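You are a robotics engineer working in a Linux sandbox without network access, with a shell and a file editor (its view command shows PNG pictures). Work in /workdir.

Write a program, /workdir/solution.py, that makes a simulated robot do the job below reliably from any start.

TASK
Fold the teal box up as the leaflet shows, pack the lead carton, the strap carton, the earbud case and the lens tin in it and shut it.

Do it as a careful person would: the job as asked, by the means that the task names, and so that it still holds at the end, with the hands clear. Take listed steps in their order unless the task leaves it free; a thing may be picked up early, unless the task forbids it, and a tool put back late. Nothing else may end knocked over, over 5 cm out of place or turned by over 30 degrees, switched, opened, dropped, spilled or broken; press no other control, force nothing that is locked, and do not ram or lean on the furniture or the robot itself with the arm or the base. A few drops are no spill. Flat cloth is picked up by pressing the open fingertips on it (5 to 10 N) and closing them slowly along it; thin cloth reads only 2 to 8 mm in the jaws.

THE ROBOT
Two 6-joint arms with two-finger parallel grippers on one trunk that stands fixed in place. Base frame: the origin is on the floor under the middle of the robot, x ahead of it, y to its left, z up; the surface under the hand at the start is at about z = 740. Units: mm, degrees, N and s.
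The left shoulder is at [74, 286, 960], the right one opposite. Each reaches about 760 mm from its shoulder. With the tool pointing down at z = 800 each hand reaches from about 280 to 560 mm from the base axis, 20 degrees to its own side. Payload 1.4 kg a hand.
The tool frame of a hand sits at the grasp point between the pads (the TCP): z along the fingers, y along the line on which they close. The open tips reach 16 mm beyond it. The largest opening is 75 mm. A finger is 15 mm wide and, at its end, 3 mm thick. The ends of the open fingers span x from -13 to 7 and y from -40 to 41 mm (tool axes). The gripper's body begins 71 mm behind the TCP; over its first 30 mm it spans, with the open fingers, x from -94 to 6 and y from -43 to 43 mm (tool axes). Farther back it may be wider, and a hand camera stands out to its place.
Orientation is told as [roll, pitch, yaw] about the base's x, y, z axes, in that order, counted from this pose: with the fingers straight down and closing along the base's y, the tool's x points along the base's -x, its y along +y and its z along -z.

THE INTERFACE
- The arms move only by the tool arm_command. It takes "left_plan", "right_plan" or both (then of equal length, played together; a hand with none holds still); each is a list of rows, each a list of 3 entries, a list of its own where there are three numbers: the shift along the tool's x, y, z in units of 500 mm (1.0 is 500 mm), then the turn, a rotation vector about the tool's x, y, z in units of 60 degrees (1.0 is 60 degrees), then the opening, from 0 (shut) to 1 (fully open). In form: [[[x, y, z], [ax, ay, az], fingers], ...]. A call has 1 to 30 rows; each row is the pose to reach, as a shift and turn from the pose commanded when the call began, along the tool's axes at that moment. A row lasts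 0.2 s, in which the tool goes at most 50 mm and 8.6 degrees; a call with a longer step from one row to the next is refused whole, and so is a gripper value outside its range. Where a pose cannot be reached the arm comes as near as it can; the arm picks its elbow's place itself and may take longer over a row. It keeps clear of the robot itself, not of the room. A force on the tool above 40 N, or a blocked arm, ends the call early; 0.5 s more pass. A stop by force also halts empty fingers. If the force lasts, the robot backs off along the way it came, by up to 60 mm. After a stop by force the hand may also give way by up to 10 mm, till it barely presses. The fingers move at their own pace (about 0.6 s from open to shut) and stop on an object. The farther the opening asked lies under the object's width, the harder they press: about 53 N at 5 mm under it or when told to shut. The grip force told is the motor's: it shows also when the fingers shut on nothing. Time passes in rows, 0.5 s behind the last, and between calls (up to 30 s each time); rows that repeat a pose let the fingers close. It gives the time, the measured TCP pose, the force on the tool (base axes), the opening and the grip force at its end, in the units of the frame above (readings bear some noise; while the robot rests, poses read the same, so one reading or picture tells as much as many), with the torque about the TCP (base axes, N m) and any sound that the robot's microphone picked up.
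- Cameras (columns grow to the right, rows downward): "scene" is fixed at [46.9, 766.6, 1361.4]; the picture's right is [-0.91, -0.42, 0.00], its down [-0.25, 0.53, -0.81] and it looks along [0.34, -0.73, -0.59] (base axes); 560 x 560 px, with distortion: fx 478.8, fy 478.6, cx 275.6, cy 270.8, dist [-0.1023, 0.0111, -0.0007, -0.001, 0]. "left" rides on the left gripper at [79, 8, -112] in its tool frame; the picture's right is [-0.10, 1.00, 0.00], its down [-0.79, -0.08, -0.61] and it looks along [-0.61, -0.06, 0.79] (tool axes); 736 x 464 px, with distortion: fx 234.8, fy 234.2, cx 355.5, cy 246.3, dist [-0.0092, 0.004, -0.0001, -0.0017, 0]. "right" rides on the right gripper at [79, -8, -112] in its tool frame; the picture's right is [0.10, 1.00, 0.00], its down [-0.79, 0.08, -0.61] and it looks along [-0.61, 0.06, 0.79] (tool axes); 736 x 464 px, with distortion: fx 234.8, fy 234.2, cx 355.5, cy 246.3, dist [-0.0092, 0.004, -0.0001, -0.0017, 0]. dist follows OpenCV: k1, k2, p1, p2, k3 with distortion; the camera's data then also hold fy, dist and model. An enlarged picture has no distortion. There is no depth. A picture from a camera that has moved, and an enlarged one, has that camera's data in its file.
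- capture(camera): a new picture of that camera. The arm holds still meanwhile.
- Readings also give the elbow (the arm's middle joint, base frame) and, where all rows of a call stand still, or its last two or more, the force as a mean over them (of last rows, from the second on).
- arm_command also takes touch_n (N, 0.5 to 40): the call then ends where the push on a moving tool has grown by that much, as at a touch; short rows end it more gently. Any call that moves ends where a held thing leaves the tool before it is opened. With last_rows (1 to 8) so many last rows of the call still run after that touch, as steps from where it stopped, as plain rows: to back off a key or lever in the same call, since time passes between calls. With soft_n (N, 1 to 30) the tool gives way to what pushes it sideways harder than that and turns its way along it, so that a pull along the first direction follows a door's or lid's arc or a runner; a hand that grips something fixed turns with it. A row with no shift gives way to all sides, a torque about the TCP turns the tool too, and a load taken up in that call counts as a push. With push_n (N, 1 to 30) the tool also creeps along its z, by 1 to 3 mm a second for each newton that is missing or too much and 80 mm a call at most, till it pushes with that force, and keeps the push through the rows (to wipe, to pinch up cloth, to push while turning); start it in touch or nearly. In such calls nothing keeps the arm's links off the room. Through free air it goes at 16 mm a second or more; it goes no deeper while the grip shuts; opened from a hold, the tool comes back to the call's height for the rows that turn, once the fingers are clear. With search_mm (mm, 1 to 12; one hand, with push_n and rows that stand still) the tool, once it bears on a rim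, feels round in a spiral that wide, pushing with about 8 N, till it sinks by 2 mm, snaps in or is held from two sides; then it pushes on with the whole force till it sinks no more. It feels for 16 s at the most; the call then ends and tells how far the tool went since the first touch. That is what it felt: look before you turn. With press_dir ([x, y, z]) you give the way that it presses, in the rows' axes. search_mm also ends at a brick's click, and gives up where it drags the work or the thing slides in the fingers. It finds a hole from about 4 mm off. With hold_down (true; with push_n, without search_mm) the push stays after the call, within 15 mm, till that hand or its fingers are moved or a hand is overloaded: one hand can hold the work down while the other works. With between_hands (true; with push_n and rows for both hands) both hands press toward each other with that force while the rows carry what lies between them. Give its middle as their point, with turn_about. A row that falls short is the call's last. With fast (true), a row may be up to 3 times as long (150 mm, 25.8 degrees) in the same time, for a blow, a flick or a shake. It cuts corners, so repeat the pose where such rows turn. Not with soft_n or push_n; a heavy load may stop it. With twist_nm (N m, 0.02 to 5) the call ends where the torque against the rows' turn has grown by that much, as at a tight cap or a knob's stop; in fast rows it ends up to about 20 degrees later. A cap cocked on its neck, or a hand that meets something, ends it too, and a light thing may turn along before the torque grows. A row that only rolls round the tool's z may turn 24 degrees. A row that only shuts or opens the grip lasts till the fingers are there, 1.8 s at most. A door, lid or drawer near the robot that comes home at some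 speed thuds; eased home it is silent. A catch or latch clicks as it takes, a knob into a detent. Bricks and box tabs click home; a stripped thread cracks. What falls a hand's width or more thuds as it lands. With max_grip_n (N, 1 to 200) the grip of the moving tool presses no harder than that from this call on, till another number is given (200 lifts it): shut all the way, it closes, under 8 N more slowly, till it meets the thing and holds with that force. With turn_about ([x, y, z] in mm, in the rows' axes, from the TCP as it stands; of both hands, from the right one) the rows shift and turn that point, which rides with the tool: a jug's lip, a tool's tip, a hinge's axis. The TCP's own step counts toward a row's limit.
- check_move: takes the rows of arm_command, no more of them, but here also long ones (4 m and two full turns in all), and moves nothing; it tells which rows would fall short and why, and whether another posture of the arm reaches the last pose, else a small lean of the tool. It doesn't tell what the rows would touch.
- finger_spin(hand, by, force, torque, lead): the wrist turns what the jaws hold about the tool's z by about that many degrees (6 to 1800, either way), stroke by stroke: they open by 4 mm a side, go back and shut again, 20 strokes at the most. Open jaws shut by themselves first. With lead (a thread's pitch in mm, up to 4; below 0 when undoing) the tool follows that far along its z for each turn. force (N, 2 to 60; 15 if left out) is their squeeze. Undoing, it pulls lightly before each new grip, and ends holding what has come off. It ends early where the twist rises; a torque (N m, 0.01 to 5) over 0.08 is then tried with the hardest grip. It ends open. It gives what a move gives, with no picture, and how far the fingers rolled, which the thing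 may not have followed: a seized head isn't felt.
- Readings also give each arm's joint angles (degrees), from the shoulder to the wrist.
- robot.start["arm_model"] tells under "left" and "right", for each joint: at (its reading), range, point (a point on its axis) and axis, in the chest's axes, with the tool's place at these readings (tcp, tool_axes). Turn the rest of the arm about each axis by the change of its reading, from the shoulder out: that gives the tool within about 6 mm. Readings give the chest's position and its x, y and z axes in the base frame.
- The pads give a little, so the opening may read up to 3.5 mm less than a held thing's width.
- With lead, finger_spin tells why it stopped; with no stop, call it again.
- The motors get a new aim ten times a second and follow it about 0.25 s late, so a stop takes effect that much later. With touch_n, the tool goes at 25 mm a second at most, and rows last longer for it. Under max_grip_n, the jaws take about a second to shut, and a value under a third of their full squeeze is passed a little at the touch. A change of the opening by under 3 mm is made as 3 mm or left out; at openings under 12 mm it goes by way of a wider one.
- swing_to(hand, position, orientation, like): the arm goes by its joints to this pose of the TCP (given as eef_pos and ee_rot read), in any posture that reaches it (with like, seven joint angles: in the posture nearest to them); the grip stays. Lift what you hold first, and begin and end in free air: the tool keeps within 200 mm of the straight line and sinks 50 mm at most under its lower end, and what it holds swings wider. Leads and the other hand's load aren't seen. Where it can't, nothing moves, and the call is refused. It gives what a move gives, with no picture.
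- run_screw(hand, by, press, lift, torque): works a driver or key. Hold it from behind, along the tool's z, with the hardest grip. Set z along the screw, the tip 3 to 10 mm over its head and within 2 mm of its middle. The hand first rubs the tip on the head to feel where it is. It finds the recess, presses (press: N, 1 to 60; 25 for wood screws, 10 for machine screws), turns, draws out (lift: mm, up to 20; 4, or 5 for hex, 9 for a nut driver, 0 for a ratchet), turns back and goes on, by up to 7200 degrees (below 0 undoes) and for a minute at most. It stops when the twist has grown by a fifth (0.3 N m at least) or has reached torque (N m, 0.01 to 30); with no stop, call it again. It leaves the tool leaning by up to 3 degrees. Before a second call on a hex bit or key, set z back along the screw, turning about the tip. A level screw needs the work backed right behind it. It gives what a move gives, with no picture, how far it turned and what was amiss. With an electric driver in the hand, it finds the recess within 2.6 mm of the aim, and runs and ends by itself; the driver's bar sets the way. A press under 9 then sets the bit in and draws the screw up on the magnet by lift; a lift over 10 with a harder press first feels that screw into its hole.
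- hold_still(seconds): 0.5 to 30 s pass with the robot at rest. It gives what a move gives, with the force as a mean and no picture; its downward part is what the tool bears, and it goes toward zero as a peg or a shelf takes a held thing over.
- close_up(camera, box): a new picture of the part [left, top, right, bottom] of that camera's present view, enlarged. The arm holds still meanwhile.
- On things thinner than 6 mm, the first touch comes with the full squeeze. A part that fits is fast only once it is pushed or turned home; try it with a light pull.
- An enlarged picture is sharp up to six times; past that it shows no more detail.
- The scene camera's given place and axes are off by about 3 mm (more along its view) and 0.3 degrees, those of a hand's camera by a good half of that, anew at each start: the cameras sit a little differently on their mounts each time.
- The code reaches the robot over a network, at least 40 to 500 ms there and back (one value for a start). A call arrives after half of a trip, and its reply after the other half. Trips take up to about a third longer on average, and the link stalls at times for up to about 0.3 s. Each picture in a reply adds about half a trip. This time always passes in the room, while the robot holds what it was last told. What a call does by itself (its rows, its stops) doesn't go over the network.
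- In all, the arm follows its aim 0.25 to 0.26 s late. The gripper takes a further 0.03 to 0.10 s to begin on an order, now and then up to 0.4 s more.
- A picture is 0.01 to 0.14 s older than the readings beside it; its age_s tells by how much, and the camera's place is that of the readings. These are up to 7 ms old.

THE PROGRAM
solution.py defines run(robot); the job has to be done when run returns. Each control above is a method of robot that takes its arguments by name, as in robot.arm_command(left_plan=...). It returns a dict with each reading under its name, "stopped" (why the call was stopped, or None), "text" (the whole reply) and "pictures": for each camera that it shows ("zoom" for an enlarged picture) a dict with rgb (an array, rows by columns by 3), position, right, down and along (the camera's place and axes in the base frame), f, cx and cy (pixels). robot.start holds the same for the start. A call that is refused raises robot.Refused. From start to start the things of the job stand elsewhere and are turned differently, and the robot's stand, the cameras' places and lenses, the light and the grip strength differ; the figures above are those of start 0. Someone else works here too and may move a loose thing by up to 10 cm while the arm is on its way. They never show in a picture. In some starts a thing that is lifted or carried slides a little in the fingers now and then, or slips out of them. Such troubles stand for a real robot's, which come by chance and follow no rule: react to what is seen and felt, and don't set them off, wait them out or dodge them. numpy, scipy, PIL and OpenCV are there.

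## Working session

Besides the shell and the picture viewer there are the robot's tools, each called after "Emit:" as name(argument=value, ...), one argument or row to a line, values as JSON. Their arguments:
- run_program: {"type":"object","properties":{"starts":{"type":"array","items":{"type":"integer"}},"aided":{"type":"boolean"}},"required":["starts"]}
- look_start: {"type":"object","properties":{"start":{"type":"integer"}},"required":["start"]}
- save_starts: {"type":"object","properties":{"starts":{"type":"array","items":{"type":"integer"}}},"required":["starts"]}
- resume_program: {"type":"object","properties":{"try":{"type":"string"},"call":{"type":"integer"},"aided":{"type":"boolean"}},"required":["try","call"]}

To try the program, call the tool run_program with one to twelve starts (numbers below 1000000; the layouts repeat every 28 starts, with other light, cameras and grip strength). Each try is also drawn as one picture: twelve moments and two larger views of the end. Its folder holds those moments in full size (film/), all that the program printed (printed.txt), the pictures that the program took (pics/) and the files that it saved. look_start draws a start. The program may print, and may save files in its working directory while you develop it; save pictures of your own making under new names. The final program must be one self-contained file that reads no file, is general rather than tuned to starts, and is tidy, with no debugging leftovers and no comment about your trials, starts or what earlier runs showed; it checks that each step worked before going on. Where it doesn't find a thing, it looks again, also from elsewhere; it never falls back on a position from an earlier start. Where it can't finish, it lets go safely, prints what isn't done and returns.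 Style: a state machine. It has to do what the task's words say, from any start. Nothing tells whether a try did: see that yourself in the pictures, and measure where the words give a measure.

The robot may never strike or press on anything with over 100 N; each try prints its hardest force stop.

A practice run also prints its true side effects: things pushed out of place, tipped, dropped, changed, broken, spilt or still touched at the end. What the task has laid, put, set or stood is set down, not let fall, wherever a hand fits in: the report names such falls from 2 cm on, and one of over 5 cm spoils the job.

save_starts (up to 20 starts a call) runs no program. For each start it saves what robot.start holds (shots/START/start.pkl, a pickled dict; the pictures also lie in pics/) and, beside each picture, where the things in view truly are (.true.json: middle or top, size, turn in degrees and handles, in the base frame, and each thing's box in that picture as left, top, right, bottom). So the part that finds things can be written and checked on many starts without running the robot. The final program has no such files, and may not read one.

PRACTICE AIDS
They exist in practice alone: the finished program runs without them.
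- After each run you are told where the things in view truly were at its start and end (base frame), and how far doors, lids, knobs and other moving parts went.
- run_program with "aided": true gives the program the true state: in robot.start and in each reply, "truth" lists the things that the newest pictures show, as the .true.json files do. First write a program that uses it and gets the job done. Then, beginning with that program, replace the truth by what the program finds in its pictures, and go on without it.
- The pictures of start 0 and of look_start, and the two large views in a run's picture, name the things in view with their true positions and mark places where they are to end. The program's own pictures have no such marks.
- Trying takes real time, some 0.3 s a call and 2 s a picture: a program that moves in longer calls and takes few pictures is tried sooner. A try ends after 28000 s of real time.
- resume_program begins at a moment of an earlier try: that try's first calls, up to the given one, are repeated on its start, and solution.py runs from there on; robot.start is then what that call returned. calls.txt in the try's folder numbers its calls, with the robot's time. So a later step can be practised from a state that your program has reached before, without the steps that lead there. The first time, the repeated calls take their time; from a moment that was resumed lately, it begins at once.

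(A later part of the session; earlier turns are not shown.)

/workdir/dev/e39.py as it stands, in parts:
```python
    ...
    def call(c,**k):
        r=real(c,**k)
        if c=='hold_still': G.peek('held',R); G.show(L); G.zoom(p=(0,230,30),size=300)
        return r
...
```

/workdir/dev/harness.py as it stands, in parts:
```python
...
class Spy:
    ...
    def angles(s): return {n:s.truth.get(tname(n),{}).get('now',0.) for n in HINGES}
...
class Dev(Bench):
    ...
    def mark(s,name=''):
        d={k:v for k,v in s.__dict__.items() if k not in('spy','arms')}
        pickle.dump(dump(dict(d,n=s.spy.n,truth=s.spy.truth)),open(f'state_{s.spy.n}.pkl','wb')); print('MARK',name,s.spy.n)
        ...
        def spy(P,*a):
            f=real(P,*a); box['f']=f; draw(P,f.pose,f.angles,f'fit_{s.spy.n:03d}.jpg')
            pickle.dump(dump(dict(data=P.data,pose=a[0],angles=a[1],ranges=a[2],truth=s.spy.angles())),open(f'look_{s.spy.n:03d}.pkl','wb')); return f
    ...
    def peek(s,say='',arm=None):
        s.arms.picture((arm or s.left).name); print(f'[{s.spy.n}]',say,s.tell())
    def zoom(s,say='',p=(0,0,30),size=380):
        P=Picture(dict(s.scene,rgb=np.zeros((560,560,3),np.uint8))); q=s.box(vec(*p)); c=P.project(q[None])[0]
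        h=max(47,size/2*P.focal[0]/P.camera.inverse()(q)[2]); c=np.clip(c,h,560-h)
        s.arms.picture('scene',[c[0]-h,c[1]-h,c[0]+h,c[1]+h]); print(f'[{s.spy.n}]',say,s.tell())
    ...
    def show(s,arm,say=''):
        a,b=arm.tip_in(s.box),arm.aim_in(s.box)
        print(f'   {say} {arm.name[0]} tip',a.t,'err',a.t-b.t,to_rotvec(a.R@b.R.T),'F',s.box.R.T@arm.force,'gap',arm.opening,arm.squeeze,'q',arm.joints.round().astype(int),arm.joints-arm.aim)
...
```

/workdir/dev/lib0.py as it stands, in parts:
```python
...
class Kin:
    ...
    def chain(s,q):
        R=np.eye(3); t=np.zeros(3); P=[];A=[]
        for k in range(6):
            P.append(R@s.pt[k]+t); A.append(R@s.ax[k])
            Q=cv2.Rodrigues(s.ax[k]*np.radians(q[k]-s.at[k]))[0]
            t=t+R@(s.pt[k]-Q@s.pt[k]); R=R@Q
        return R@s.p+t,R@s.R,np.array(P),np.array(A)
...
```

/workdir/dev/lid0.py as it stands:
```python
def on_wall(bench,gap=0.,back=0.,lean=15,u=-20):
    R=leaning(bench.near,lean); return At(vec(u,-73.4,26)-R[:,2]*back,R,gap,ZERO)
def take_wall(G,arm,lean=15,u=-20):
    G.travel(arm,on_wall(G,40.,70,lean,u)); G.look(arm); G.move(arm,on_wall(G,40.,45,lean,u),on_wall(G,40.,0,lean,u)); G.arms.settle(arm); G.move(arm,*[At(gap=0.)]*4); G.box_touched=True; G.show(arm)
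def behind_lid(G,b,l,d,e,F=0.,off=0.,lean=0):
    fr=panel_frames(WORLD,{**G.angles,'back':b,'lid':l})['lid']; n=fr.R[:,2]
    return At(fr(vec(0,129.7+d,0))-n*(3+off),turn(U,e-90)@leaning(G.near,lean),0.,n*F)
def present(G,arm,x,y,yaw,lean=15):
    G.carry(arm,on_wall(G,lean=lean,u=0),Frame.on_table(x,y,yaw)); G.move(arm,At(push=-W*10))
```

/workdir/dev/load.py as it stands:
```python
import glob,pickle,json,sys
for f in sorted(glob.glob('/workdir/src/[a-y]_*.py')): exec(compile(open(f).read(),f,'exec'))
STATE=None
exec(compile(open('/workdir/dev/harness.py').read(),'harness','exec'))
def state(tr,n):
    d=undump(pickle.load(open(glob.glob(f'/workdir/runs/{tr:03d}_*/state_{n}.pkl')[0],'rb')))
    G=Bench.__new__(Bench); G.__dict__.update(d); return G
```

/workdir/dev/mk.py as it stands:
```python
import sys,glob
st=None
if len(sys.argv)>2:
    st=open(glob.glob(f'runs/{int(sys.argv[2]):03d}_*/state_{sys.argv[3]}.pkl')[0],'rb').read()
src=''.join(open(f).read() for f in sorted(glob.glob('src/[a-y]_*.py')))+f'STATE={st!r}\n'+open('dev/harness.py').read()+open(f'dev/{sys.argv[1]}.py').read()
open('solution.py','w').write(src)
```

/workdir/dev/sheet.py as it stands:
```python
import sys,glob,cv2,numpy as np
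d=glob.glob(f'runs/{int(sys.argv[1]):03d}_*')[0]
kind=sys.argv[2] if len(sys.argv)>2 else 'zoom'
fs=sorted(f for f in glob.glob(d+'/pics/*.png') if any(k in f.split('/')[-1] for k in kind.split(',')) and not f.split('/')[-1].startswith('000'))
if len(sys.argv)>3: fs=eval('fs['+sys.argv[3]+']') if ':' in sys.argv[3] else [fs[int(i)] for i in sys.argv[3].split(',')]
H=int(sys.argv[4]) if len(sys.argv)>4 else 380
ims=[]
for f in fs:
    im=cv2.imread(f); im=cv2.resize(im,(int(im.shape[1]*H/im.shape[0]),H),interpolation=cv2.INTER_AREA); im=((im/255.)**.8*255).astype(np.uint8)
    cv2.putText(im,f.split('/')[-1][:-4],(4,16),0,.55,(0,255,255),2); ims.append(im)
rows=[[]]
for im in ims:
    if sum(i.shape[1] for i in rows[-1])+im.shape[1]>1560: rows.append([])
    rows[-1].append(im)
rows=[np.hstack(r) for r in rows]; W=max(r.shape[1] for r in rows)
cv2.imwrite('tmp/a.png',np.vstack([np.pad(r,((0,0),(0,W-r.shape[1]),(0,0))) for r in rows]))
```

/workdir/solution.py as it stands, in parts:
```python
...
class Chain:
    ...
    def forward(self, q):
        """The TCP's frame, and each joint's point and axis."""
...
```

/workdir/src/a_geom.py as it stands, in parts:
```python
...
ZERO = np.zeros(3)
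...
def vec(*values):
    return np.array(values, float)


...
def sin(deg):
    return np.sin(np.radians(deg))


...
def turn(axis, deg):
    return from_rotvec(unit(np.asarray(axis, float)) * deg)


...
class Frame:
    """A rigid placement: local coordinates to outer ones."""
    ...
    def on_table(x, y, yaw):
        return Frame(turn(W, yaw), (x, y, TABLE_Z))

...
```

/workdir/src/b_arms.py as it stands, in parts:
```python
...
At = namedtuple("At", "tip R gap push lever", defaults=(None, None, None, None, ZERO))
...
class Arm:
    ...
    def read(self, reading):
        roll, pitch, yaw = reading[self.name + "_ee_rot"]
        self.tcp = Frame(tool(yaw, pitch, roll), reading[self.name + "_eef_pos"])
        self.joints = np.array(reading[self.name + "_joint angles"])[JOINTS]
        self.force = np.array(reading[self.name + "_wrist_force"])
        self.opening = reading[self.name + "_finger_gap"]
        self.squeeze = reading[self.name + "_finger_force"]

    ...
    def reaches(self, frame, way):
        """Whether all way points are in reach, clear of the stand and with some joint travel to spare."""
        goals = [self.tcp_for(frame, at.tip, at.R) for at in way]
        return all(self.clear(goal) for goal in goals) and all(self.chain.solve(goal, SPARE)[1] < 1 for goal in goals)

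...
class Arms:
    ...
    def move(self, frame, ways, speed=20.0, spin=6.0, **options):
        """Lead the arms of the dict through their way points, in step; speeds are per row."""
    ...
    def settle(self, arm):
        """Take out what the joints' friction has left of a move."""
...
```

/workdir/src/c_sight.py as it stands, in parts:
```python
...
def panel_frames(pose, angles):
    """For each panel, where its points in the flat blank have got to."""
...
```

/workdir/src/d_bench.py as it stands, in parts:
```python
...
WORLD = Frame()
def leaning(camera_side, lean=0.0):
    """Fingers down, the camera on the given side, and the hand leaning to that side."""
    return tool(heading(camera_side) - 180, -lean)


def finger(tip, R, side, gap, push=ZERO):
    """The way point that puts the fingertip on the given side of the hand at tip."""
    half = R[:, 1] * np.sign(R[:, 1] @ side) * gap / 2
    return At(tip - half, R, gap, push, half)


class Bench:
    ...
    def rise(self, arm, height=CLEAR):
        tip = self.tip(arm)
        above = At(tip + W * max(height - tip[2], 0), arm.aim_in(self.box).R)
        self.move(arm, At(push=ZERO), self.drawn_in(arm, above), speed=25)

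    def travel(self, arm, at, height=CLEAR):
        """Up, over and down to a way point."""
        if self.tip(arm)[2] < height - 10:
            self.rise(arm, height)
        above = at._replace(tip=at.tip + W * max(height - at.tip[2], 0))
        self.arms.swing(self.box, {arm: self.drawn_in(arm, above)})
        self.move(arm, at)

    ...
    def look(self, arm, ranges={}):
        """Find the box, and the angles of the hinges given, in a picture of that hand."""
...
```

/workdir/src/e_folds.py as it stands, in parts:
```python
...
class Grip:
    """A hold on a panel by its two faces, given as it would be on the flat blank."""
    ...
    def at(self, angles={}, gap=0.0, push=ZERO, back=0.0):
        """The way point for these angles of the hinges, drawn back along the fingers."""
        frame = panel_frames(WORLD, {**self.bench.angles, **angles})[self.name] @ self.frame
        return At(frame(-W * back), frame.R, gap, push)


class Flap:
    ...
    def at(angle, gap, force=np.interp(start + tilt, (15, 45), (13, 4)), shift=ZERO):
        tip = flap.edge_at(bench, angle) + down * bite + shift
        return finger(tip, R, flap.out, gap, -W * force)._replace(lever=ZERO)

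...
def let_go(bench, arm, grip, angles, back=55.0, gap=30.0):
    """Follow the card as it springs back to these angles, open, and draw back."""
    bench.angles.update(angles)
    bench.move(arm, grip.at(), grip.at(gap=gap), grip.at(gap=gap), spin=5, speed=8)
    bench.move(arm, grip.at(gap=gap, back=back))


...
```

View /workdir/tmp/a.png

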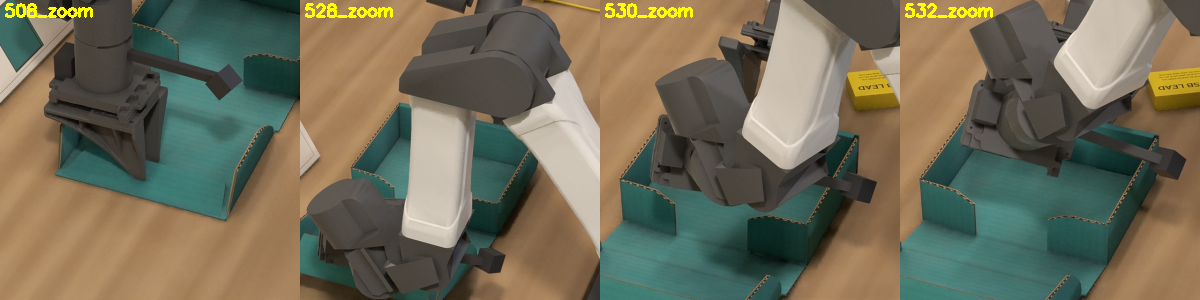

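```bash
cd /workdir && cat dev/lid0.py > dev/e42.py && cat >> dev/e42.py <<'EOF'
def heard(G): return G.spy.last.get('heard') or ''
def run(robot):
    G=Dev(robot); R=G.right; L=G.left; G.angles.update(back=8,lid=4)
    bl=lambda *x,**k: behind_lid(G,*x,lean=30,**k)
    a=bl(8,4,130,28); a=a._replace(tip=vec(0,258,13)); out=a._replace(tip=vec(0,300,30))
    G.travel(L,out,130); G.move(L,a._replace(tip=vec(0,290,13))); G.arms.settle(L); G.move(L,a,speed=8); G.show(L); G.zoom('under',p=(0,230,30),size=380)
    G.move(L,*[bl(*x) for x in [(15,5,128,25,0),(25,6,125,22,0),(35,6,125,20,0),(50,8,120,22,1),(70,15,80,25,2),(80,22,60,28,3),(90,35,50,35,4)]],speed=10); G.arms.call('hold_still',seconds=6); G.peek('up',R)
    G.move(L,*[bl(*x) for x in [(70,25,65,25,1),(50,18,75,22,0),(35,12,85,20,0)]],speed=14); G.peek('rest',R); G.mark()
    G.move(R,At(push=ZERO),At(gap=36.),At()); G.move(R,At(vec(0,-73,80)))
    stop=lambda off,h=18: At(vec(0,-78-6-off,h),leaning(-V,43),60.)
    G.move(R,stop(50,80)); G.look(R); G.move(R,stop(25)); G.arms.settle(R); G.peek('near',R);G.move(R,stop(8),speed=4); G.peek('stop',R); G.zoom(p=(0,0,50),size=380); G.mark()
    for w in ([(45,14,80,22,0),(60,18,65,25,1),(75,22,52,28,2.5),(90,28,45,30,4)],[(90,45,50,45,4)],[(90,60,60,55,4)],[(90,72,70,62,4)],[(90,82,85,70,4)],[(90,90,100,70,6)]):
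        G.arms.move(G.box,{L:[bl(*x) for x in w],R:[At(push=V*x[4]*sin(x[0]+x[1])) for x in w]},speed=6); h=heard(G); G.show(L); G.zoom(f'{w[-1]} {h}',p=(0,0,50),size=300); G.mark()
    G.arms.call('hold_still',seconds=6); G.mark()
    G.rise(L); G.arms.call('hold_still',seconds=5); G.zoom(p=(0,0,50),size=300); G.peek('',R)
EOF
python3 dev/mk.py e42 84 438
```

```text
(no output)
```

Emit:
resume_program(
  try="084_start26",
  call=438,
  aided=true,
)

```text
start 26: the program ran to its end; ended at 903 s after 39 calls; force stops 0; side effects: order box front is still touched; order box lid is still touched; picture: runs/085_start26/film.png
truly, at the start (base frame, mm): teal box middle [451.0, 101.0, 741.0], turned 1.0 degrees; lead carton middle [348.0, -240.0, 750.0], turned 31.0 degrees; teal box inside top [451.0, 102.0, 743.0], turned 1.0 degrees; strap carton middle [307.0, -84.0, 748.0], turned 18.0 degrees; earbud case middle [502.0, -375.0, 750.0], turned 60.0 degrees; lens tin middle [497.0, -198.0, 749.0], turned 52.0 degrees; teal box left front ear middle [331.0, -5.0, 741.0], turned to -0.0 degrees (shut 90.0, open 0.0); teal box left side middle [328.0, 98.0, 741.0], turned to 0.0 degrees (shut 90.0, open 0.0); teal box front wall middle [454.0, -3.0, 741.0], turned to -0.0 degrees (shut 90.0, open 0.0); teal box left back ear middle [326.0, 200.0, 741.0], turned to 0.0 degrees (shut 90.0, open 0.0); teal box wall top middle [455.0, -32.0, 741.0], turned to -0.0 degrees (shut 90.0, open 0.0); teal box inner wall middle [455.0, -62.0, 741.0], turned to -0.0 degrees (shut 90.0, open 0.0); teal box back wall middle [449.0, 204.0, 741.0], turned to -0.0 degrees (shut 90.0, open 0.0); yellow lead middle [337.0, -535.0, 742.0]; small yellow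 plug middle [457.0, -511.0, 744.0], turned -90.0 degrees; teal box left lid wing middle [334.0, 302.0, 741.0], turned to 0.0 degrees (shut 90.0, open 0.0)
truly, at the end (base frame, mm): teal box middle [427.0, -52.0, 741.0], turned -1.0 degrees; lead carton middle [348.0, -240.0, 750.0], turned 31.0 degrees; teal box inside top [427.0, -50.0, 743.0], turned -1.0 degrees; strap carton middle [234.0, -187.0, 748.0], turned -9.0 degrees; lens tin middle [497.0, -198.0, 749.0], turned 52.0 degrees; teal box front wall middle [426.0, -128.0, 768.0], turned to 89.5 degrees (shut 90.0, open 0.0); teal box inner wall middle [426.0, -121.0, 769.0], turned to 95.2 degrees (shut 90.0, open 0.0); teal box wall top middle [426.0, -125.0, 795.0], turned to 84.0 degrees (shut 90.0, open 0.0); teal box lid flap middle [426.0, -96.0, 854.0], turned to 101.0 degrees (shut 90.0, open 0.0); teal box lid middle [428.0, -28.0, 834.0], turned to 62.7 degrees (shut 90.0, open 0.0); teal box right front ear middle [493.0, -126.0, 768.0], turned to 89.6 degrees (shut 90.0, open 0.0); teal box left front ear middle [358.0, -123.0, 768.0], turned to 89.6 degrees (shut 90.0, open 0.0); teal box left lid wing middle [335.0, -40.0, 820.0], turned to 87.6 degrees (shut 90.0, open 0.0); teal box right lid wing middle [520.0, -44.0, 820.0], turned to 87.6 degrees (shut 90.0, open 0.0); teal box right side middle [524.0, -54.0, 768.0], turned to 89.6 degrees (shut 90.0, open 0.0); teal box left side middle [331.0, -49.0, 768.0], turned to 89.6 degrees (shut 90.0, open 0.0)
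truly, parts that move: teal box left front ear turns from 90 (shut) to 0 (open) degrees: -0 at the start, -0 to 89.8 on the way, 89.6 at the end; teal box left side turns from 90 (shut) to 0 (open) degrees: 0 at the start, 0 to 89.6 on the way, 89.6 at the end; teal box front wall turns from 90 (shut) to 0 (open) degrees: -0 at the start, -0 to 90.2 on the way, 89.5 at the end; teal box left back ear turns from 90 (shut) to 0 (open) degrees: 0 at the start, 0 to 90.1 on the way, 90.1 at the end; teal box wall top turns from 90 (shut) to 0 (open) degrees: -0 at the start, -0 to 85.8 on the way, 84 at the end; teal box inner wall turns from 90 (shut) to 0 (open) degrees: -0 at the start, -0 to 95.2 on the way, 95.2 at the end; teal box back wall turns from 90 (shut) to 0 (open) degrees: -0 at the start, -0 to 90.5 on the way, 90.5 at the end; teal box left lid wing turns from 90 (shut) to 0 (open) degrees: 0 at the start, 0 to 88.1 on the way, 87.6 at the end
=90 lid=32 flap=100 LW=87 LFE=90 LBE=90 RFE=90 [422 -39 741] 0.0 
[450] rest front=90 top=86 inner=95 lid=15 flap=100 LS=89 LW=87 LFE=90 RW=86 RFE=90 [422 -39 741] 0.0 
MARK  450
[457] near front=90 top=84 inner=95 back=45 lid=15 flap=100 LW=87 LFE=90 LBE=88 RW=86 RFE=90 [422 -39 741] 0.0 
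[459] stop front=90 top=84 inner=95 back=45 lid=15 flap=100 LW=87 LFE=90 RS=89 RW=86 RFE=90 [422 -39 741] 0.0 
[460]  front=90 top=84 inner=95 back=45 lid=15 flap=100 LW=87 LFE=90 RS=89 RW=86 RFE=90 [422 -39 741] 0.0 
MARK  460
    l tip [-6.5 54.5 92.9] err [-6.5 -4.8 -3.3] [-0.2  1.  -1.1] F [-2.7  2.9  1.4] gap 0.0 41.7 q [ 22  30 135 -44  57  58] [ 0.6  0.5  0.   0.1 -0.7  0.4]
[462] (90, 28, 45, 30, 4)  front=90 top=84 inner=95 back=90 lid=22 flap=100 LW=87 LFE=90 LBE=90 RFE=90 [424 -47 741] -1.0 
MARK  462
    l tip [-3.9 43.7 87.8] err [-3.9 -0.6 -5.1] [-0.2  0.7 -0.7] F [ 0.3  3.  -1.1] gap 0.0 41.5 q [ 28  25 128 -21  70  50] [ 0.1  0.7  0.4 -0.4 -0.8 -0.1]
[464] (90, 45, 50, 45, 4)  front=90 top=84 inner=95 back=90 lid=37 flap=100 LW=87 LFE=90 LBE=90 RFE=90 [425 -47 741] -1.0 
MARK  464
    l tip [-3.6 34.5 77.2] err [ -3.6   7.7 -11. ] [1.7 1.2 0.4] F [-2.5  4.4  4.1] gap 0.0 41.7 q [ 33  26 120  -7  82  47] [-0.3  0.6  0.6  0.8  0.7 -0.4]
[466] (90, 60, 60, 55, 4)  front=90 top=84 inner=95 back=90 lid=54 flap=100 LW=87 LFE=90 LBE=90 RFE=90 [426 -49 741] -1.0 
MARK  466
    l tip [-3.4 22.6 67.9] err [ -3.4  11.3 -12.3] [2.3 1.  0.5] F [-2.1  3.5  2.5] gap 0.0 41.1 q [ 37  29 113   1  89  46] [-0.3  0.6  0.9  0.8  1.1 -0.7]
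[468] (90, 72, 70, 62, 4)  front=90 top=84 inner=95 back=90 lid=71 flap=100 LS=89 LW=88 LFE=90 LBE=90 RFE=90 [426 -51 741] -1.0 
MARK  468
    l tip [-4.4  3.  58.3] err [ -4.4  10.  -12.3] [ 2.3  1.2 -0. ] F [-1.6  3.5  1.8] gap 0.0 40.9 q [ 42  35 103  11  96  45] [-0.3  0.8  0.6  1.   0.6 -0.7]
[470] (90, 82, 85, 70, 4)  front=90 top=84 inner=95 back=90 lid=86 flap=100 LS=89 LW=88 LFE=90 LBE=90 RFE=90 [426 -51 741] -1.0 
MARK  470
    l tip [-2.4 -5.7 49.5] err [-2.4 17.7 -9.3] [3.4 0.9 0.8] F [-4.   6.   7.5] gap 0.0 41.5 q [ 43  37 100  12  98  47] [-0.6  0.   0.8  2.2  1.6 -0.8]
[472] (90, 90, 100, 70, 6)  front=90 top=84 inner=95 back=90 lid=93 flap=101 LS=90 LW=88 LFE=90 LBE=90 RFE=90 [427 -51 741] -1.0 
MARK  472
MARK  473
[476]  front=90 top=84 inner=95 lid=63 flap=101 LS=90 LW=88 LFE=90 RS=90 RW=88 RFE=90 [427 -52 741] -1.0 
[477]  front=90 top=84 inner=95 lid=63 flap=101 LS=90 LW=88 LFE=90 RS=90 RW=88 RFE=90 [427 -52 741] -1.0
```

```bash
cd /workdir && ls runs/085_start26/pics | grep zoom.png; python3 dev/sheet.py 85 zoom "1:9" 380; tail -12 runs/085_start26/log.txt
```

```text
520_zoom.png
537_zoom.png
539_zoom.png
541_zoom.png
543_zoom.png
545_zoom.png
547_zoom.png
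549_zoom.png
554_zoom.png
461 r n=24 p=[424.7, -137.6, 774.6] r=[-2.5, -44.4, 91.0] F=[-0.8, -1.5, -0.3] g=59.5,0.0 q=[ 12  35 114  17  47 -72] e=[ 0.5 -0.   0.  -1.1 -0.1  0.3]  
463 l n=3 p=[409.3, 14.8, 840.7] r=[-48.7, -18.1, 21.0] F=[0.4, 3.0, -1.1] g=0.0,41.5 q=[ 28  25 128 -21  70  50] e=[ 0.1  0.7  0.4 -0.4 -0.8 -0.1]  
463 r n=3 p=[424.8, -137.8, 774.6] r=[-2.4, -44.4, 90.9] F=[-1.3, -2.4, 0.2] g=59.5,0.1 q=[ 12  35 114  17  47 -72] e=[ 0.5 -0.   0.  -1.1 -0.1  0.4]  
465 l n=4 p=[409.2, 3.1, 832.1] r=[-36.6, -21.6, 17.4] F=[-2.4, 4.5, 4.1] g=0.0,41.7 q=[ 33  26 120  -7  82  47] e=[-0.3  0.6  0.6  0.8  0.7 -0.4]  
465 r n=4 p=[425.6, -139.9, 774.1] r=[-2.5, -44.1, 90.7] F=[-0.8, -2.2, -0.6] g=59.5,0.0 q=[ 12  35 114  17  48 -72] e=[ 0.3 -0.   0.  -1.1  0.2  0.4]  
467 l n=3 p=[409.0, -10.4, 823.8] r=[-28.7, -23.9, 14.0] F=[-2.0, 3.5, 2.5] g=0.0,41.1 q=[ 37  29 113   1  89  46] e=[-0.3  0.6  0.9  0.8  1.1 -0.7]  
467 r n=3 p=[424.6, -141.1, 773.2] r=[-2.2, -43.6, 90.4] F=[-0.2, -2.8, 1.0] g=59.5,0.0 q=[ 12  35 114  17  48 -72] e=[ 0.2 -0.   0.  -0.7  0.6  0.3]  
469 l n=4 p=[407.7, -31.8, 815.1] r=[-20.1, -25.3, 9.5] F=[-1.5, 3.5, 1.8] g=0.0,40.9 q=[ 42  35 103  11  96  45] e=[-0.3  0.8  0.6  1.   0.6 -0.7]  
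469 r n=4 p=[424.9, -142.0, 772.9] r=[-2.2, -43.4, 90.3] F=[-0.1, -1.1, 0.5] g=59.5,0.1 q=[ 12  35 114  17  48 -72] e=[ 0.2 -0.   0.  -0.7  0.9  0.4]  
471 l n=4 p=[409.2, -41.0, 806.4] r=[-18.9, -25.8, 9.8] F=[-3.9, 6.1, 7.5] g=0.0,41.5 q=[ 43  37 100  12  98  47] e=[-0.6  0.   0.8  2.2  1.6 -0.8]  
471 r n=4 p=[425.0, -142.6, 772.8] r=[-2.2, -43.3, 90.2] F=[0.0, -0.7, 0.2] g=59.5,0.1 q=[ 12  35 114  17  48 -72] e=[ 0.2 -0.   0.  -0.6  1.   0.4]  
474 l n=5 p=[419.4, -59.4, 878.6] r=[-23.9, -27.0, 11.7] F=[-0.2, -0.1, -1.3] g=0.0,41.5 q=[43 32 93 20 96 47] e=[-0.2  0.2 -0.1 -1.2  0.4  0.2]  
```

View /workdir/tmp/a.png

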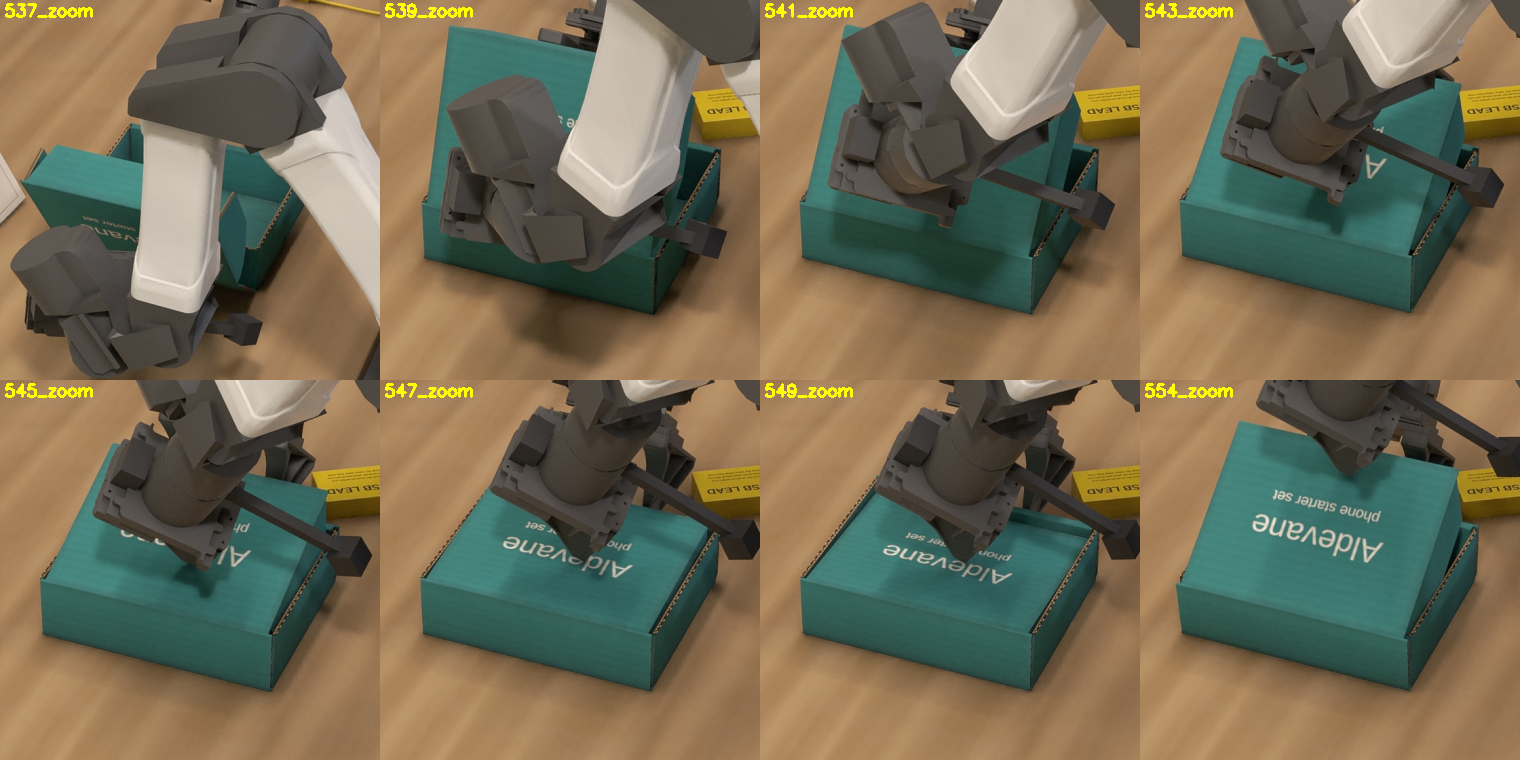

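```bash
cd /workdir && cat > dev/t30.py <<'EOF'
exec(open('/workdir/dev/load.py').read())
G=state(85,450); R,L=G.right,G.left
for cy in (-40,0,40,80):
  for cx in (380,420,460):
    G.box=Frame.on_table(cx,cy,0); R.error=Frame(); out=[]
    for e in (15,20,30):
        ok=[l for l in (0,10,20,30,40,50) if R.reaches(G.box,[At(vec(0,v,w),turn(U,90-e)@leaning(G.near,l)) for v,w in ((-78,30),(-70,65),(-110,110))])]
        out.append(f'e{e}:{ok}')
    print(cx,cy,*out)
G.box=Frame.on_table(420,-40,0)
for lean in (0,10,20,30):
    g=Grip(G,'flap',vec(0,300),V,G.near,lean)
    print(lean,[(b,L.reaches(G.box,[g.at({'back':b,'lid':5,'flap':f}) for f in (0,50,100)])) for b in (10,20,30,44)])
EOF
python3 dev/t30.py
```

```text
380 -40 e15:[0, 10, 20] e20:[0, 10, 20, 30] e30:[0, 10, 20, 30]
420 -40 e15:[0, 10, 20, 30] e20:[0, 10, 20, 30] e30:[0, 10, 20, 30, 40]
460 -40 e15:[0, 10, 20, 30] e20:[0, 10, 20, 30, 40] e30:[0, 10, 20, 30, 40]
380 0 e15:[0, 10, 20] e20:[0, 10, 20] e30:[0, 10, 20, 30]
420 0 e15:[0, 10, 20] e20:[0, 10, 20, 30] e30:[0, 10, 20, 30, 40]
460 0 e15:[0, 10, 20, 30] e20:[0, 10, 20, 30] e30:[0, 10, 20, 30, 40]
380 40 e15:[0, 10, 20] e20:[0, 10, 20] e30:[0, 10, 20, 30]
420 40 e15:[0, 10, 20] e20:[0, 10, 20, 30] e30:[0, 10, 20, 30, 40]
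460 40 e15:[0, 10, 20, 30] e20:[0, 10, 20, 30, 40] e30:[0, 10, 20, 30, 40, 50]
380 80 e15:[0, 10, 20] e20:[0, 10, 20] e30:[0, 10, 20, 30, 40]
420 80 e15:[0, 10, 20] e20:[0, 10, 20, 30] e30:[0, 10, 20, 30, 40]
460 80 e15:[0, 10, 20, 30] e20:[0, 10, 20, 30, 40] e30:[0, 10, 20, 30, 40, 50]
0 [(10, False), (20, False), (30, False), (44, False)]
10 [(10, True), (20, True), (30, False), (44, False)]
20 [(10, True), (20, True), (30, True), (44, False)]
30 [(10, True), (20, True), (30, True), (44, False)]
```

```bash
cd /workdir && cat dev/lid0.py > dev/e43.py && cat >> dev/e43.py <<'EOF'
def heard(G): return G.spy.last.get('heard') or ''
def on_flap(G,th,ph,gap,F=0.,off=0.,e=18,lean=20,r=28):
    fr=panel_frames(WORLD,{**G.angles,'back':90,'lid':th,'flap':ph})['flap']; n=fr.R[:,2]
    return finger(fr(vec(0,272.6+r,0))-n*off,turn(U,90-e)@leaning(G.near,lean),W,gap,n*F)
def run(robot):
    G=Dev(robot); R=G.right; L=G.left
    grip=Grip(G,'flap',vec(0,300),V,G.near,0)
    b,l=G.angles['back'],G.angles['lid']; print(b,l)
    at=lambda s: grip.at({'back':b+(22-b)*s,'lid':l+(3-l)*s,'flap':100*s})
    G.move(L,*[at(s) for s in np.linspace(0,1,7)[1:]],speed=15); G.arms.call('hold_still',seconds=4); G.peek('flap',R); G.show(L)
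    G.angles.update(back=36,lid=8,flap=57)
    G.move(L,*[grip.at({'back':22+14*s,'lid':3+5*s,'flap':100-43*s}) for s in (.33,.66)]); let_go(G,L,grip,{},back=60); G.peek('free',R); G.mark()
    bl=lambda *x,**k: behind_lid(G,*x,lean=30,**k)
    a=bl(35,8,125,20,off=18); out=a._replace(tip=a.tip-a.R[:,2]*90)
    G.travel(L,out,210); G.move(L,a); G.peek('behind',R)
    G.move(R,At(push=ZERO),At(gap=36.),At()); G.move(R,At(vec(0,-73,85)))
    Rs=turn(U,90-18)@leaning(G.near,20)
    G.move(R,At(vec(0,-120,70),Rs,0.),At(vec(0,-100,27))); G.arms.settle(R); G.move(R,At(vec(0,-80,27)),speed=4); G.peek('stop',R); G.mark()
    for w in ([(35,8,120,20,0),(45,14,80,22,0),(60,18,65,25,1),(75,22,52,28,2.5),(90,28,45,30,4)],[(90,45,50,45,3),(90,62,55,55,3)]):
        G.arms.move(G.box,{L:[bl(*x) for x in w],R:[At(push=V*x[4]*sin(x[0]+x[1])) for x in w]},speed=6); G.show(L); G.peek(str(w[-1]),R)
    G.move(R,At(vec(0,-115,40),push=ZERO),on_flap(G,62,58,48.,off=25)); G.peek('facing',R); G.zoom(p=(0,0,50),size=300); G.mark()
    for w in ([(62,58,0),(63,75,1.5),(64,90,3),(65,105,4.5)],[(70,105,4.5)],[(77,102,4.5)]):
        G.arms.move(G.box,{L:[bl(90,t,55,55,3)._replace(push=bl(90,t,55,55,3).push-V*F*.7) for t,p,F in w],R:[on_flap(G,t,p,48.,F) for t,p,F in w]},speed=4); G.show(L); G.show(R); G.peek(str(w[-1]),R); G.zoom(p=(0,-40,50),size=240); G.mark()
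    G.arms.move(G.box,{L:[bl(90,79,55,55,4)],R:[At(vec(0,-100,45),push=ZERO)]},speed=6); G.peek('right off',R)
    for x in ((90,85,60,65,8),(90,90,60,65,12)):
        G.move(L,bl(*x),speed=4); G.show(L); G.peek(f'{x} {heard(G)}',R)
    G.mark(); G.arms.call('hold_still',seconds=3)
    G.rise(L,160); G.arms.call('hold_still',seconds=2); G.peek('free',R); G.arms.call('hold_still',seconds=20); G.zoom(p=(0,0,50),size=300)
EOF
python3 dev/mk.py e43 82 428
```

```text
(no output)
```

Emit:
resume_program(
  try="082_start26",
  call=428,
  aided=true,
)

```text
start 26: the program crashed; ended at 822 s after 5 calls; force stops 0; side effects: order box front is still touched; order box inner is still touched; order box flap is still touched; picture: runs/086_start26/film.png
truly, at the start (base frame, mm): teal box middle [451.0, 101.0, 741.0], turned 1.0 degrees; lead carton middle [348.0, -240.0, 750.0], turned 31.0 degrees; teal box inside top [451.0, 102.0, 743.0], turned 1.0 degrees; strap carton middle [307.0, -84.0, 748.0], turned 18.0 degrees; earbud case middle [502.0, -375.0, 750.0], turned 60.0 degrees; lens tin middle [497.0, -198.0, 749.0], turned 52.0 degrees; teal box left front ear middle [331.0, -5.0, 741.0], turned to -0.0 degrees (shut 90.0, open 0.0); teal box left side middle [328.0, 98.0, 741.0], turned to 0.0 degrees (shut 90.0, open 0.0); teal box front wall middle [454.0, -3.0, 741.0], turned to -0.0 degrees (shut 90.0, open 0.0); teal box left back ear middle [326.0, 200.0, 741.0], turned to 0.0 degrees (shut 90.0, open 0.0); teal box wall top middle [455.0, -32.0, 741.0], turned to -0.0 degrees (shut 90.0, open 0.0); teal box inner wall middle [455.0, -62.0, 741.0], turned to -0.0 degrees (shut 90.0, open 0.0); teal box back wall middle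 [449.0, 204.0, 741.0], turned to -0.0 degrees (shut 90.0, open 0.0); yellow lead middle [337.0, -535.0, 742.0]; small yellow plug middle [457.0, -511.0, 744.0], turned -90.0 degrees; teal box left lid wing middle [334.0, 302.0, 741.0], turned to 0.0 degrees (shut 90.0, open 0.0)
truly, at the end (base frame, mm): teal box middle [423.0, -35.0, 742.0], turned -1.0 degrees; lead carton middle [348.0, -240.0, 750.0], turned 31.0 degrees; teal box inside top [423.0, -33.0, 743.0], turned -1.0 degrees; strap carton middle [234.0, -187.0, 748.0], turned -9.0 degrees; earbud case middle [502.0, -375.0, 750.0], turned 60.0 degrees; lens tin middle [497.0, -198.0, 749.0], turned 52.0 degrees; teal box inner wall middle [423.0, -105.0, 769.0], turned to 94.7 degrees (shut 90.0, open 0.0); teal box front wall middle [422.0, -112.0, 768.0], turned to 89.6 degrees (shut 90.0, open 0.0); teal box wall top middle [423.0, -108.0, 795.0], turned to 85.8 degrees (shut 90.0, open 0.0); teal box lid flap middle [426.0, 186.0, 892.0], turned to 53.6 degrees (shut 90.0, open 0.0); teal box left front ear middle [355.0, -108.0, 768.0], turned to 89.6 degrees (shut 90.0, open 0.0); teal box right front ear middle [490.0, -109.0, 768.0], turned to 89.6 degrees (shut 90.0, open 0.0); teal box lid middle [426.0, 138.0, 820.0], turned to 9.8 degrees (shut 90.0, open 0.0); teal box left side middle [327.0, -34.0, 768.0], turned to 89.2 degrees (shut 90.0, open 0.0); teal box right lid wing middle [519.0, 125.0, 837.0], turned to 86.6 degrees (shut 90.0, open 0.0); teal box right side middle [520.0, -36.0, 768.0], turned to 89.1 degrees (shut 90.0, open 0.0)
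truly, parts that move: teal box left front ear turns from 90 (shut) to 0 (open) degrees: -0 at the start, -0 to 89.6 on the way, 89.6 at the end; teal box left side turns from 90 (shut) to 0 (open) degrees: 0 at the start, 0 to 89.2 on the way, 89.2 at the end; teal box front wall turns from 90 (shut) to 0 (open) degrees: -0 at the start, -0 to 89.6 on the way, 89.6 at the end; teal box left back ear turns from 90 (shut) to 0 (open) degrees: 0 at the start, 0 to 0 on the way, 0 at the end; teal box wall top turns from 90 (shut) to 0 (open) degrees: -0 at the start, -0 to 85.8 on the way, 85.8 at the end; teal box inner wall turns from 90 (shut) to 0 (open) degrees: -0 at the start, -0 to 94.7 on the way, 94.7 at the end; teal box back wall turns from 90 (shut) to 0 (open) degrees: -0 at the start, -0 to -0 on the way, -0 at the end; teal box left lid wing turns from 90 (shut) to 0 (open) degrees: 0 at the start, 0 to 87 on the way, 87 at the end
41.119133493491425 9.349430343096218
[431] flap front=90 top=86 inner=95 lid=11 flap=94 LS=89 LW=87 LFE=90 RW=87 RFE=90 [423 -35 741] 0.0 
    l tip [  1.8 245.2 109.7] err [1.8 5.6 5.6] [ 0.8 -0.5  0.6] F [-2.7  4.2  1.4] gap 2.0 56.6 q [ 25  57  55  87 120  30] [-0.5 -0.3 -0.6  0.9  0.9  0.3]
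Traceback (most recent call last):
  File "solution.py", line 1090, in run
    G.move(L,*[grip.at({'back':22+14*s,'lid':3+5*s,'flap':100-43*s}) for s in (.33,.66)]); let_go(G,L,grip,{},back=60); G.peek('free',R); G.mark()
                                                                                           ~~~~~~^^^^^^^^^^^^^^^^^^^^^
  File "solution.py", line 897, in let_go
    bench.move(arm, grip.at(gap=gap, back=back))
    ~~~~~~~~~~^^^^^^^^^^^^^^^^^^^^^^^^^^^^^^^^^^
  File "solution.py", line 655, in move
    self.arms.move(self.box, {arm: way}, **options)
    ~~~~~~~~~~~~~~^^^^^^^^^^^^^^^^^^^^^^^^^^^^^^^^^
  File "solution.py", line 274, in move
    self.play({arm: arm.along(frame, own, counts) for arm, own in stations.items()}, **options)
                    ~~~~~~~~~^^^^^^^^^^^^^^^^^^^^
  File "solution.py", line 226, in along
    raise Trouble(f"the {self.name} hand cannot reach {frame(tip.t).round()}")
<run_path>.Trouble: the left hand cannot reach [422. 182. 918.]
```

```bash
cd /workdir && sed -i "s/let_go(G,L,grip,{},back=60); G.peek/let_go(G,L,grip,{},back=22); G.move(L,At(G.tip(L)+vec(-20,40,45),turn(U,-30)@grip.at().R)); G.peek/" dev/e43.py && python3 dev/mk.py e43 82 428
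```

```text
(no output)
```

Emit:
resume_program(
  try="082_start26",
  call=428,
  aided=true,
)

```text
start 26: the program crashed; ended at 822 s after 5 calls; force stops 0; side effects: order box front is still touched; order box inner is still touched; order box flap is still touched; picture: runs/087_start26/film.png
truly, at the start (base frame, mm): teal box middle [451.0, 101.0, 741.0], turned 1.0 degrees; lead carton middle [348.0, -240.0, 750.0], turned 31.0 degrees; teal box inside top [451.0, 102.0, 743.0], turned 1.0 degrees; strap carton middle [307.0, -84.0, 748.0], turned 18.0 degrees; earbud case middle [502.0, -375.0, 750.0], turned 60.0 degrees; lens tin middle [497.0, -198.0, 749.0], turned 52.0 degrees; teal box left front ear middle [331.0, -5.0, 741.0], turned to -0.0 degrees (shut 90.0, open 0.0); teal box left side middle [328.0, 98.0, 741.0], turned to 0.0 degrees (shut 90.0, open 0.0); teal box front wall middle [454.0, -3.0, 741.0], turned to -0.0 degrees (shut 90.0, open 0.0); teal box left back ear middle [326.0, 200.0, 741.0], turned to 0.0 degrees (shut 90.0, open 0.0); teal box wall top middle [455.0, -32.0, 741.0], turned to -0.0 degrees (shut 90.0, open 0.0); teal box inner wall middle [455.0, -62.0, 741.0], turned to -0.0 degrees (shut 90.0, open 0.0); teal box back wall middle [449.0, 204.0, 741.0], turned to -0.0 degrees (shut 90.0, open 0.0); yellow lead middle [337.0, -535.0, 742.0]; small yellow plug middle [457.0, -511.0, 744.0], turned -90.0 degrees; teal box left lid wing middle [334.0, 302.0, 741.0], turned to 0.0 degrees (shut 90.0, open 0.0)
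truly, at the end (base frame, mm): teal box middle [423.0, -35.0, 742.0], turned -1.0 degrees; lead carton middle [348.0, -240.0, 750.0], turned 31.0 degrees; teal box inside top [423.0, -33.0, 743.0], turned -1.0 degrees; strap carton middle [234.0, -187.0, 748.0], turned -9.0 degrees; earbud case middle [502.0, -375.0, 750.0], turned 60.0 degrees; lens tin middle [497.0, -198.0, 749.0], turned 52.0 degrees; teal box inner wall middle [423.0, -105.0, 769.0], turned to 94.7 degrees (shut 90.0, open 0.0); teal box front wall middle [422.0, -112.0, 768.0], turned to 89.6 degrees (shut 90.0, open 0.0); teal box wall top middle [423.0, -108.0, 795.0], turned to 85.8 degrees (shut 90.0, open 0.0); teal box lid flap middle [426.0, 186.0, 892.0], turned to 53.6 degrees (shut 90.0, open 0.0); teal box left front ear middle [355.0, -108.0, 768.0], turned to 89.6 degrees (shut 90.0, open 0.0); teal box right front ear middle [490.0, -109.0, 768.0], turned to 89.6 degrees (shut 90.0, open 0.0); teal box lid middle [426.0, 138.0, 820.0], turned to 9.8 degrees (shut 90.0, open 0.0); teal box left side middle [327.0, -34.0, 768.0], turned to 89.2 degrees (shut 90.0, open 0.0); teal box right lid wing middle [519.0, 125.0, 837.0], turned to 86.6 degrees (shut 90.0, open 0.0); teal box right side middle [520.0, -36.0, 768.0], turned to 89.1 degrees (shut 90.0, open 0.0)
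truly, parts that move: teal box left front ear turns from 90 (shut) to 0 (open) degrees: -0 at the start, -0 to 89.6 on the way, 89.6 at the end; teal box left side turns from 90 (shut) to 0 (open) degrees: 0 at the start, 0 to 89.2 on the way, 89.2 at the end; teal box front wall turns from 90 (shut) to 0 (open) degrees: -0 at the start, -0 to 89.6 on the way, 89.6 at the end; teal box left back ear turns from 90 (shut) to 0 (open) degrees: 0 at the start, 0 to 0 on the way, 0 at the end; teal box wall top turns from 90 (shut) to 0 (open) degrees: -0 at the start, -0 to 85.8 on the way, 85.8 at the end; teal box inner wall turns from 90 (shut) to 0 (open) degrees: -0 at the start, -0 to 94.7 on the way, 94.7 at the end; teal box back wall turns from 90 (shut) to 0 (open) degrees: -0 at the start, -0 to -0 on the way, -0 at the end; teal box left lid wing turns from 90 (shut) to 0 (open) degrees: 0 at the start, 0 to 87 on the way, 87 at the end
41.119133493491425 9.349430343096218
[431] flap front=90 top=86 inner=95 lid=11 flap=94 LS=89 LW=87 LFE=90 RW=87 RFE=90 [423 -35 741] 0.0 
    l tip [  1.8 245.2 109.7] err [1.8 5.6 5.6] [ 0.8 -0.5  0.6] F [-2.7  4.2  1.4] gap 2.0 56.6 q [ 25  57  55  87 120  30] [-0.5 -0.3 -0.6  0.9  0.9  0.3]
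Traceback (most recent call last):
  File "solution.py", line 1090, in run
    G.move(L,*[grip.at({'back':22+14*s,'lid':3+5*s,'flap':100-43*s}) for s in (.33,.66)]); let_go(G,L,grip,{},back=22); G.move(L,At(G.tip(L)+vec(-20,40,45),turn(U,-30)@grip.at().R)); G.peek('free',R); G.mark()
                                                                                           ~~~~~~^^^^^^^^^^^^^^^^^^^^^
  File "solution.py", line 897, in let_go
    bench.move(arm, grip.at(gap=gap, back=back))
    ~~~~~~~~~~^^^^^^^^^^^^^^^^^^^^^^^^^^^^^^^^^^
  File "solution.py", line 655, in move
    self.arms.move(self.box, {arm: way}, **options)
    ~~~~~~~~~~~~~~^^^^^^^^^^^^^^^^^^^^^^^^^^^^^^^^^
  File "solution.py", line 274, in move
    self.play({arm: arm.along(frame, own, counts) for arm, own in stations.items()}, **options)
                    ~~~~~~~~~^^^^^^^^^^^^^^^^^^^^
  File "solution.py", line 226, in along
    raise Trouble(f"the {self.name} hand cannot reach {frame(tip.t).round()}")
<run_path>.Trouble: the left hand cannot reach [422. 181. 920.]
```

```bash
cd /workdir && cat > dev/dry.py <<'EOF'
"""kinematic dry run of solution.py: no pictures, the arms go where they aim"""
import os,sys,pickle,builtins
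os.makedirs('/workdir/tmp/dry',exist_ok=True); os.chdir('/workdir/tmp/dry')
g={'__name__':'sol'}; exec(compile(open('/workdir/solution.py').read(),'solution.py','exec'),g)
class Fake:
    start={}; Refused=Exception
if len(sys.argv)>1: Fake.start=pickle.load(open(f'/workdir/shots/{sys.argv[1]}/start.pkl','rb'))
rows=[0]
def call(self,control,**a):
    self.robot.n+=1; self.robot.last={}
    rows[0]+=max([len(v)*.2+.7 for k,v in a.items() if k.endswith('_plan')]+[a.get('seconds',0)])
    for arm in (self.left,self.right):
        arm.joints=arm.aim; arm.tcp=arm.chain.forward(arm.aim)[0]; arm.opening=max(arm.gap,2.0); arm.force=-arm.load[:3]
    return {'stopped':None,'text':''}
g['Arms'].call=call
D=g['Dev']
for k in ('look','peek','zoom','show','mark'): setattr(D,k,lambda *a,**k:None)
g['run'](Fake()); print('dry ok, seconds',round(rows[0]))
EOF
sed -i "s/let_go(G,L,grip,{},back=22); G.move(L,At(G.tip(L)+vec(-20,40,45),turn(U,-30)@grip.at().R)); G.peek/G.move(L,grip.at(),grip.at(gap=36.),At()); G.move(L,At(grip.at(back=25).tip,turn(U,-25)@grip.at().R),At(grip.at(back=30).tip+vec(-20,50,10),turn(U,-45)@grip.at().R)); G.peek/" dev/e43.py && python3 dev/mk.py e43 82 428 && python3 dev/dry.py 2>&1 | tail -5
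```

```text
41.119133493491425 9.349430343096218
dry ok, seconds 80
```

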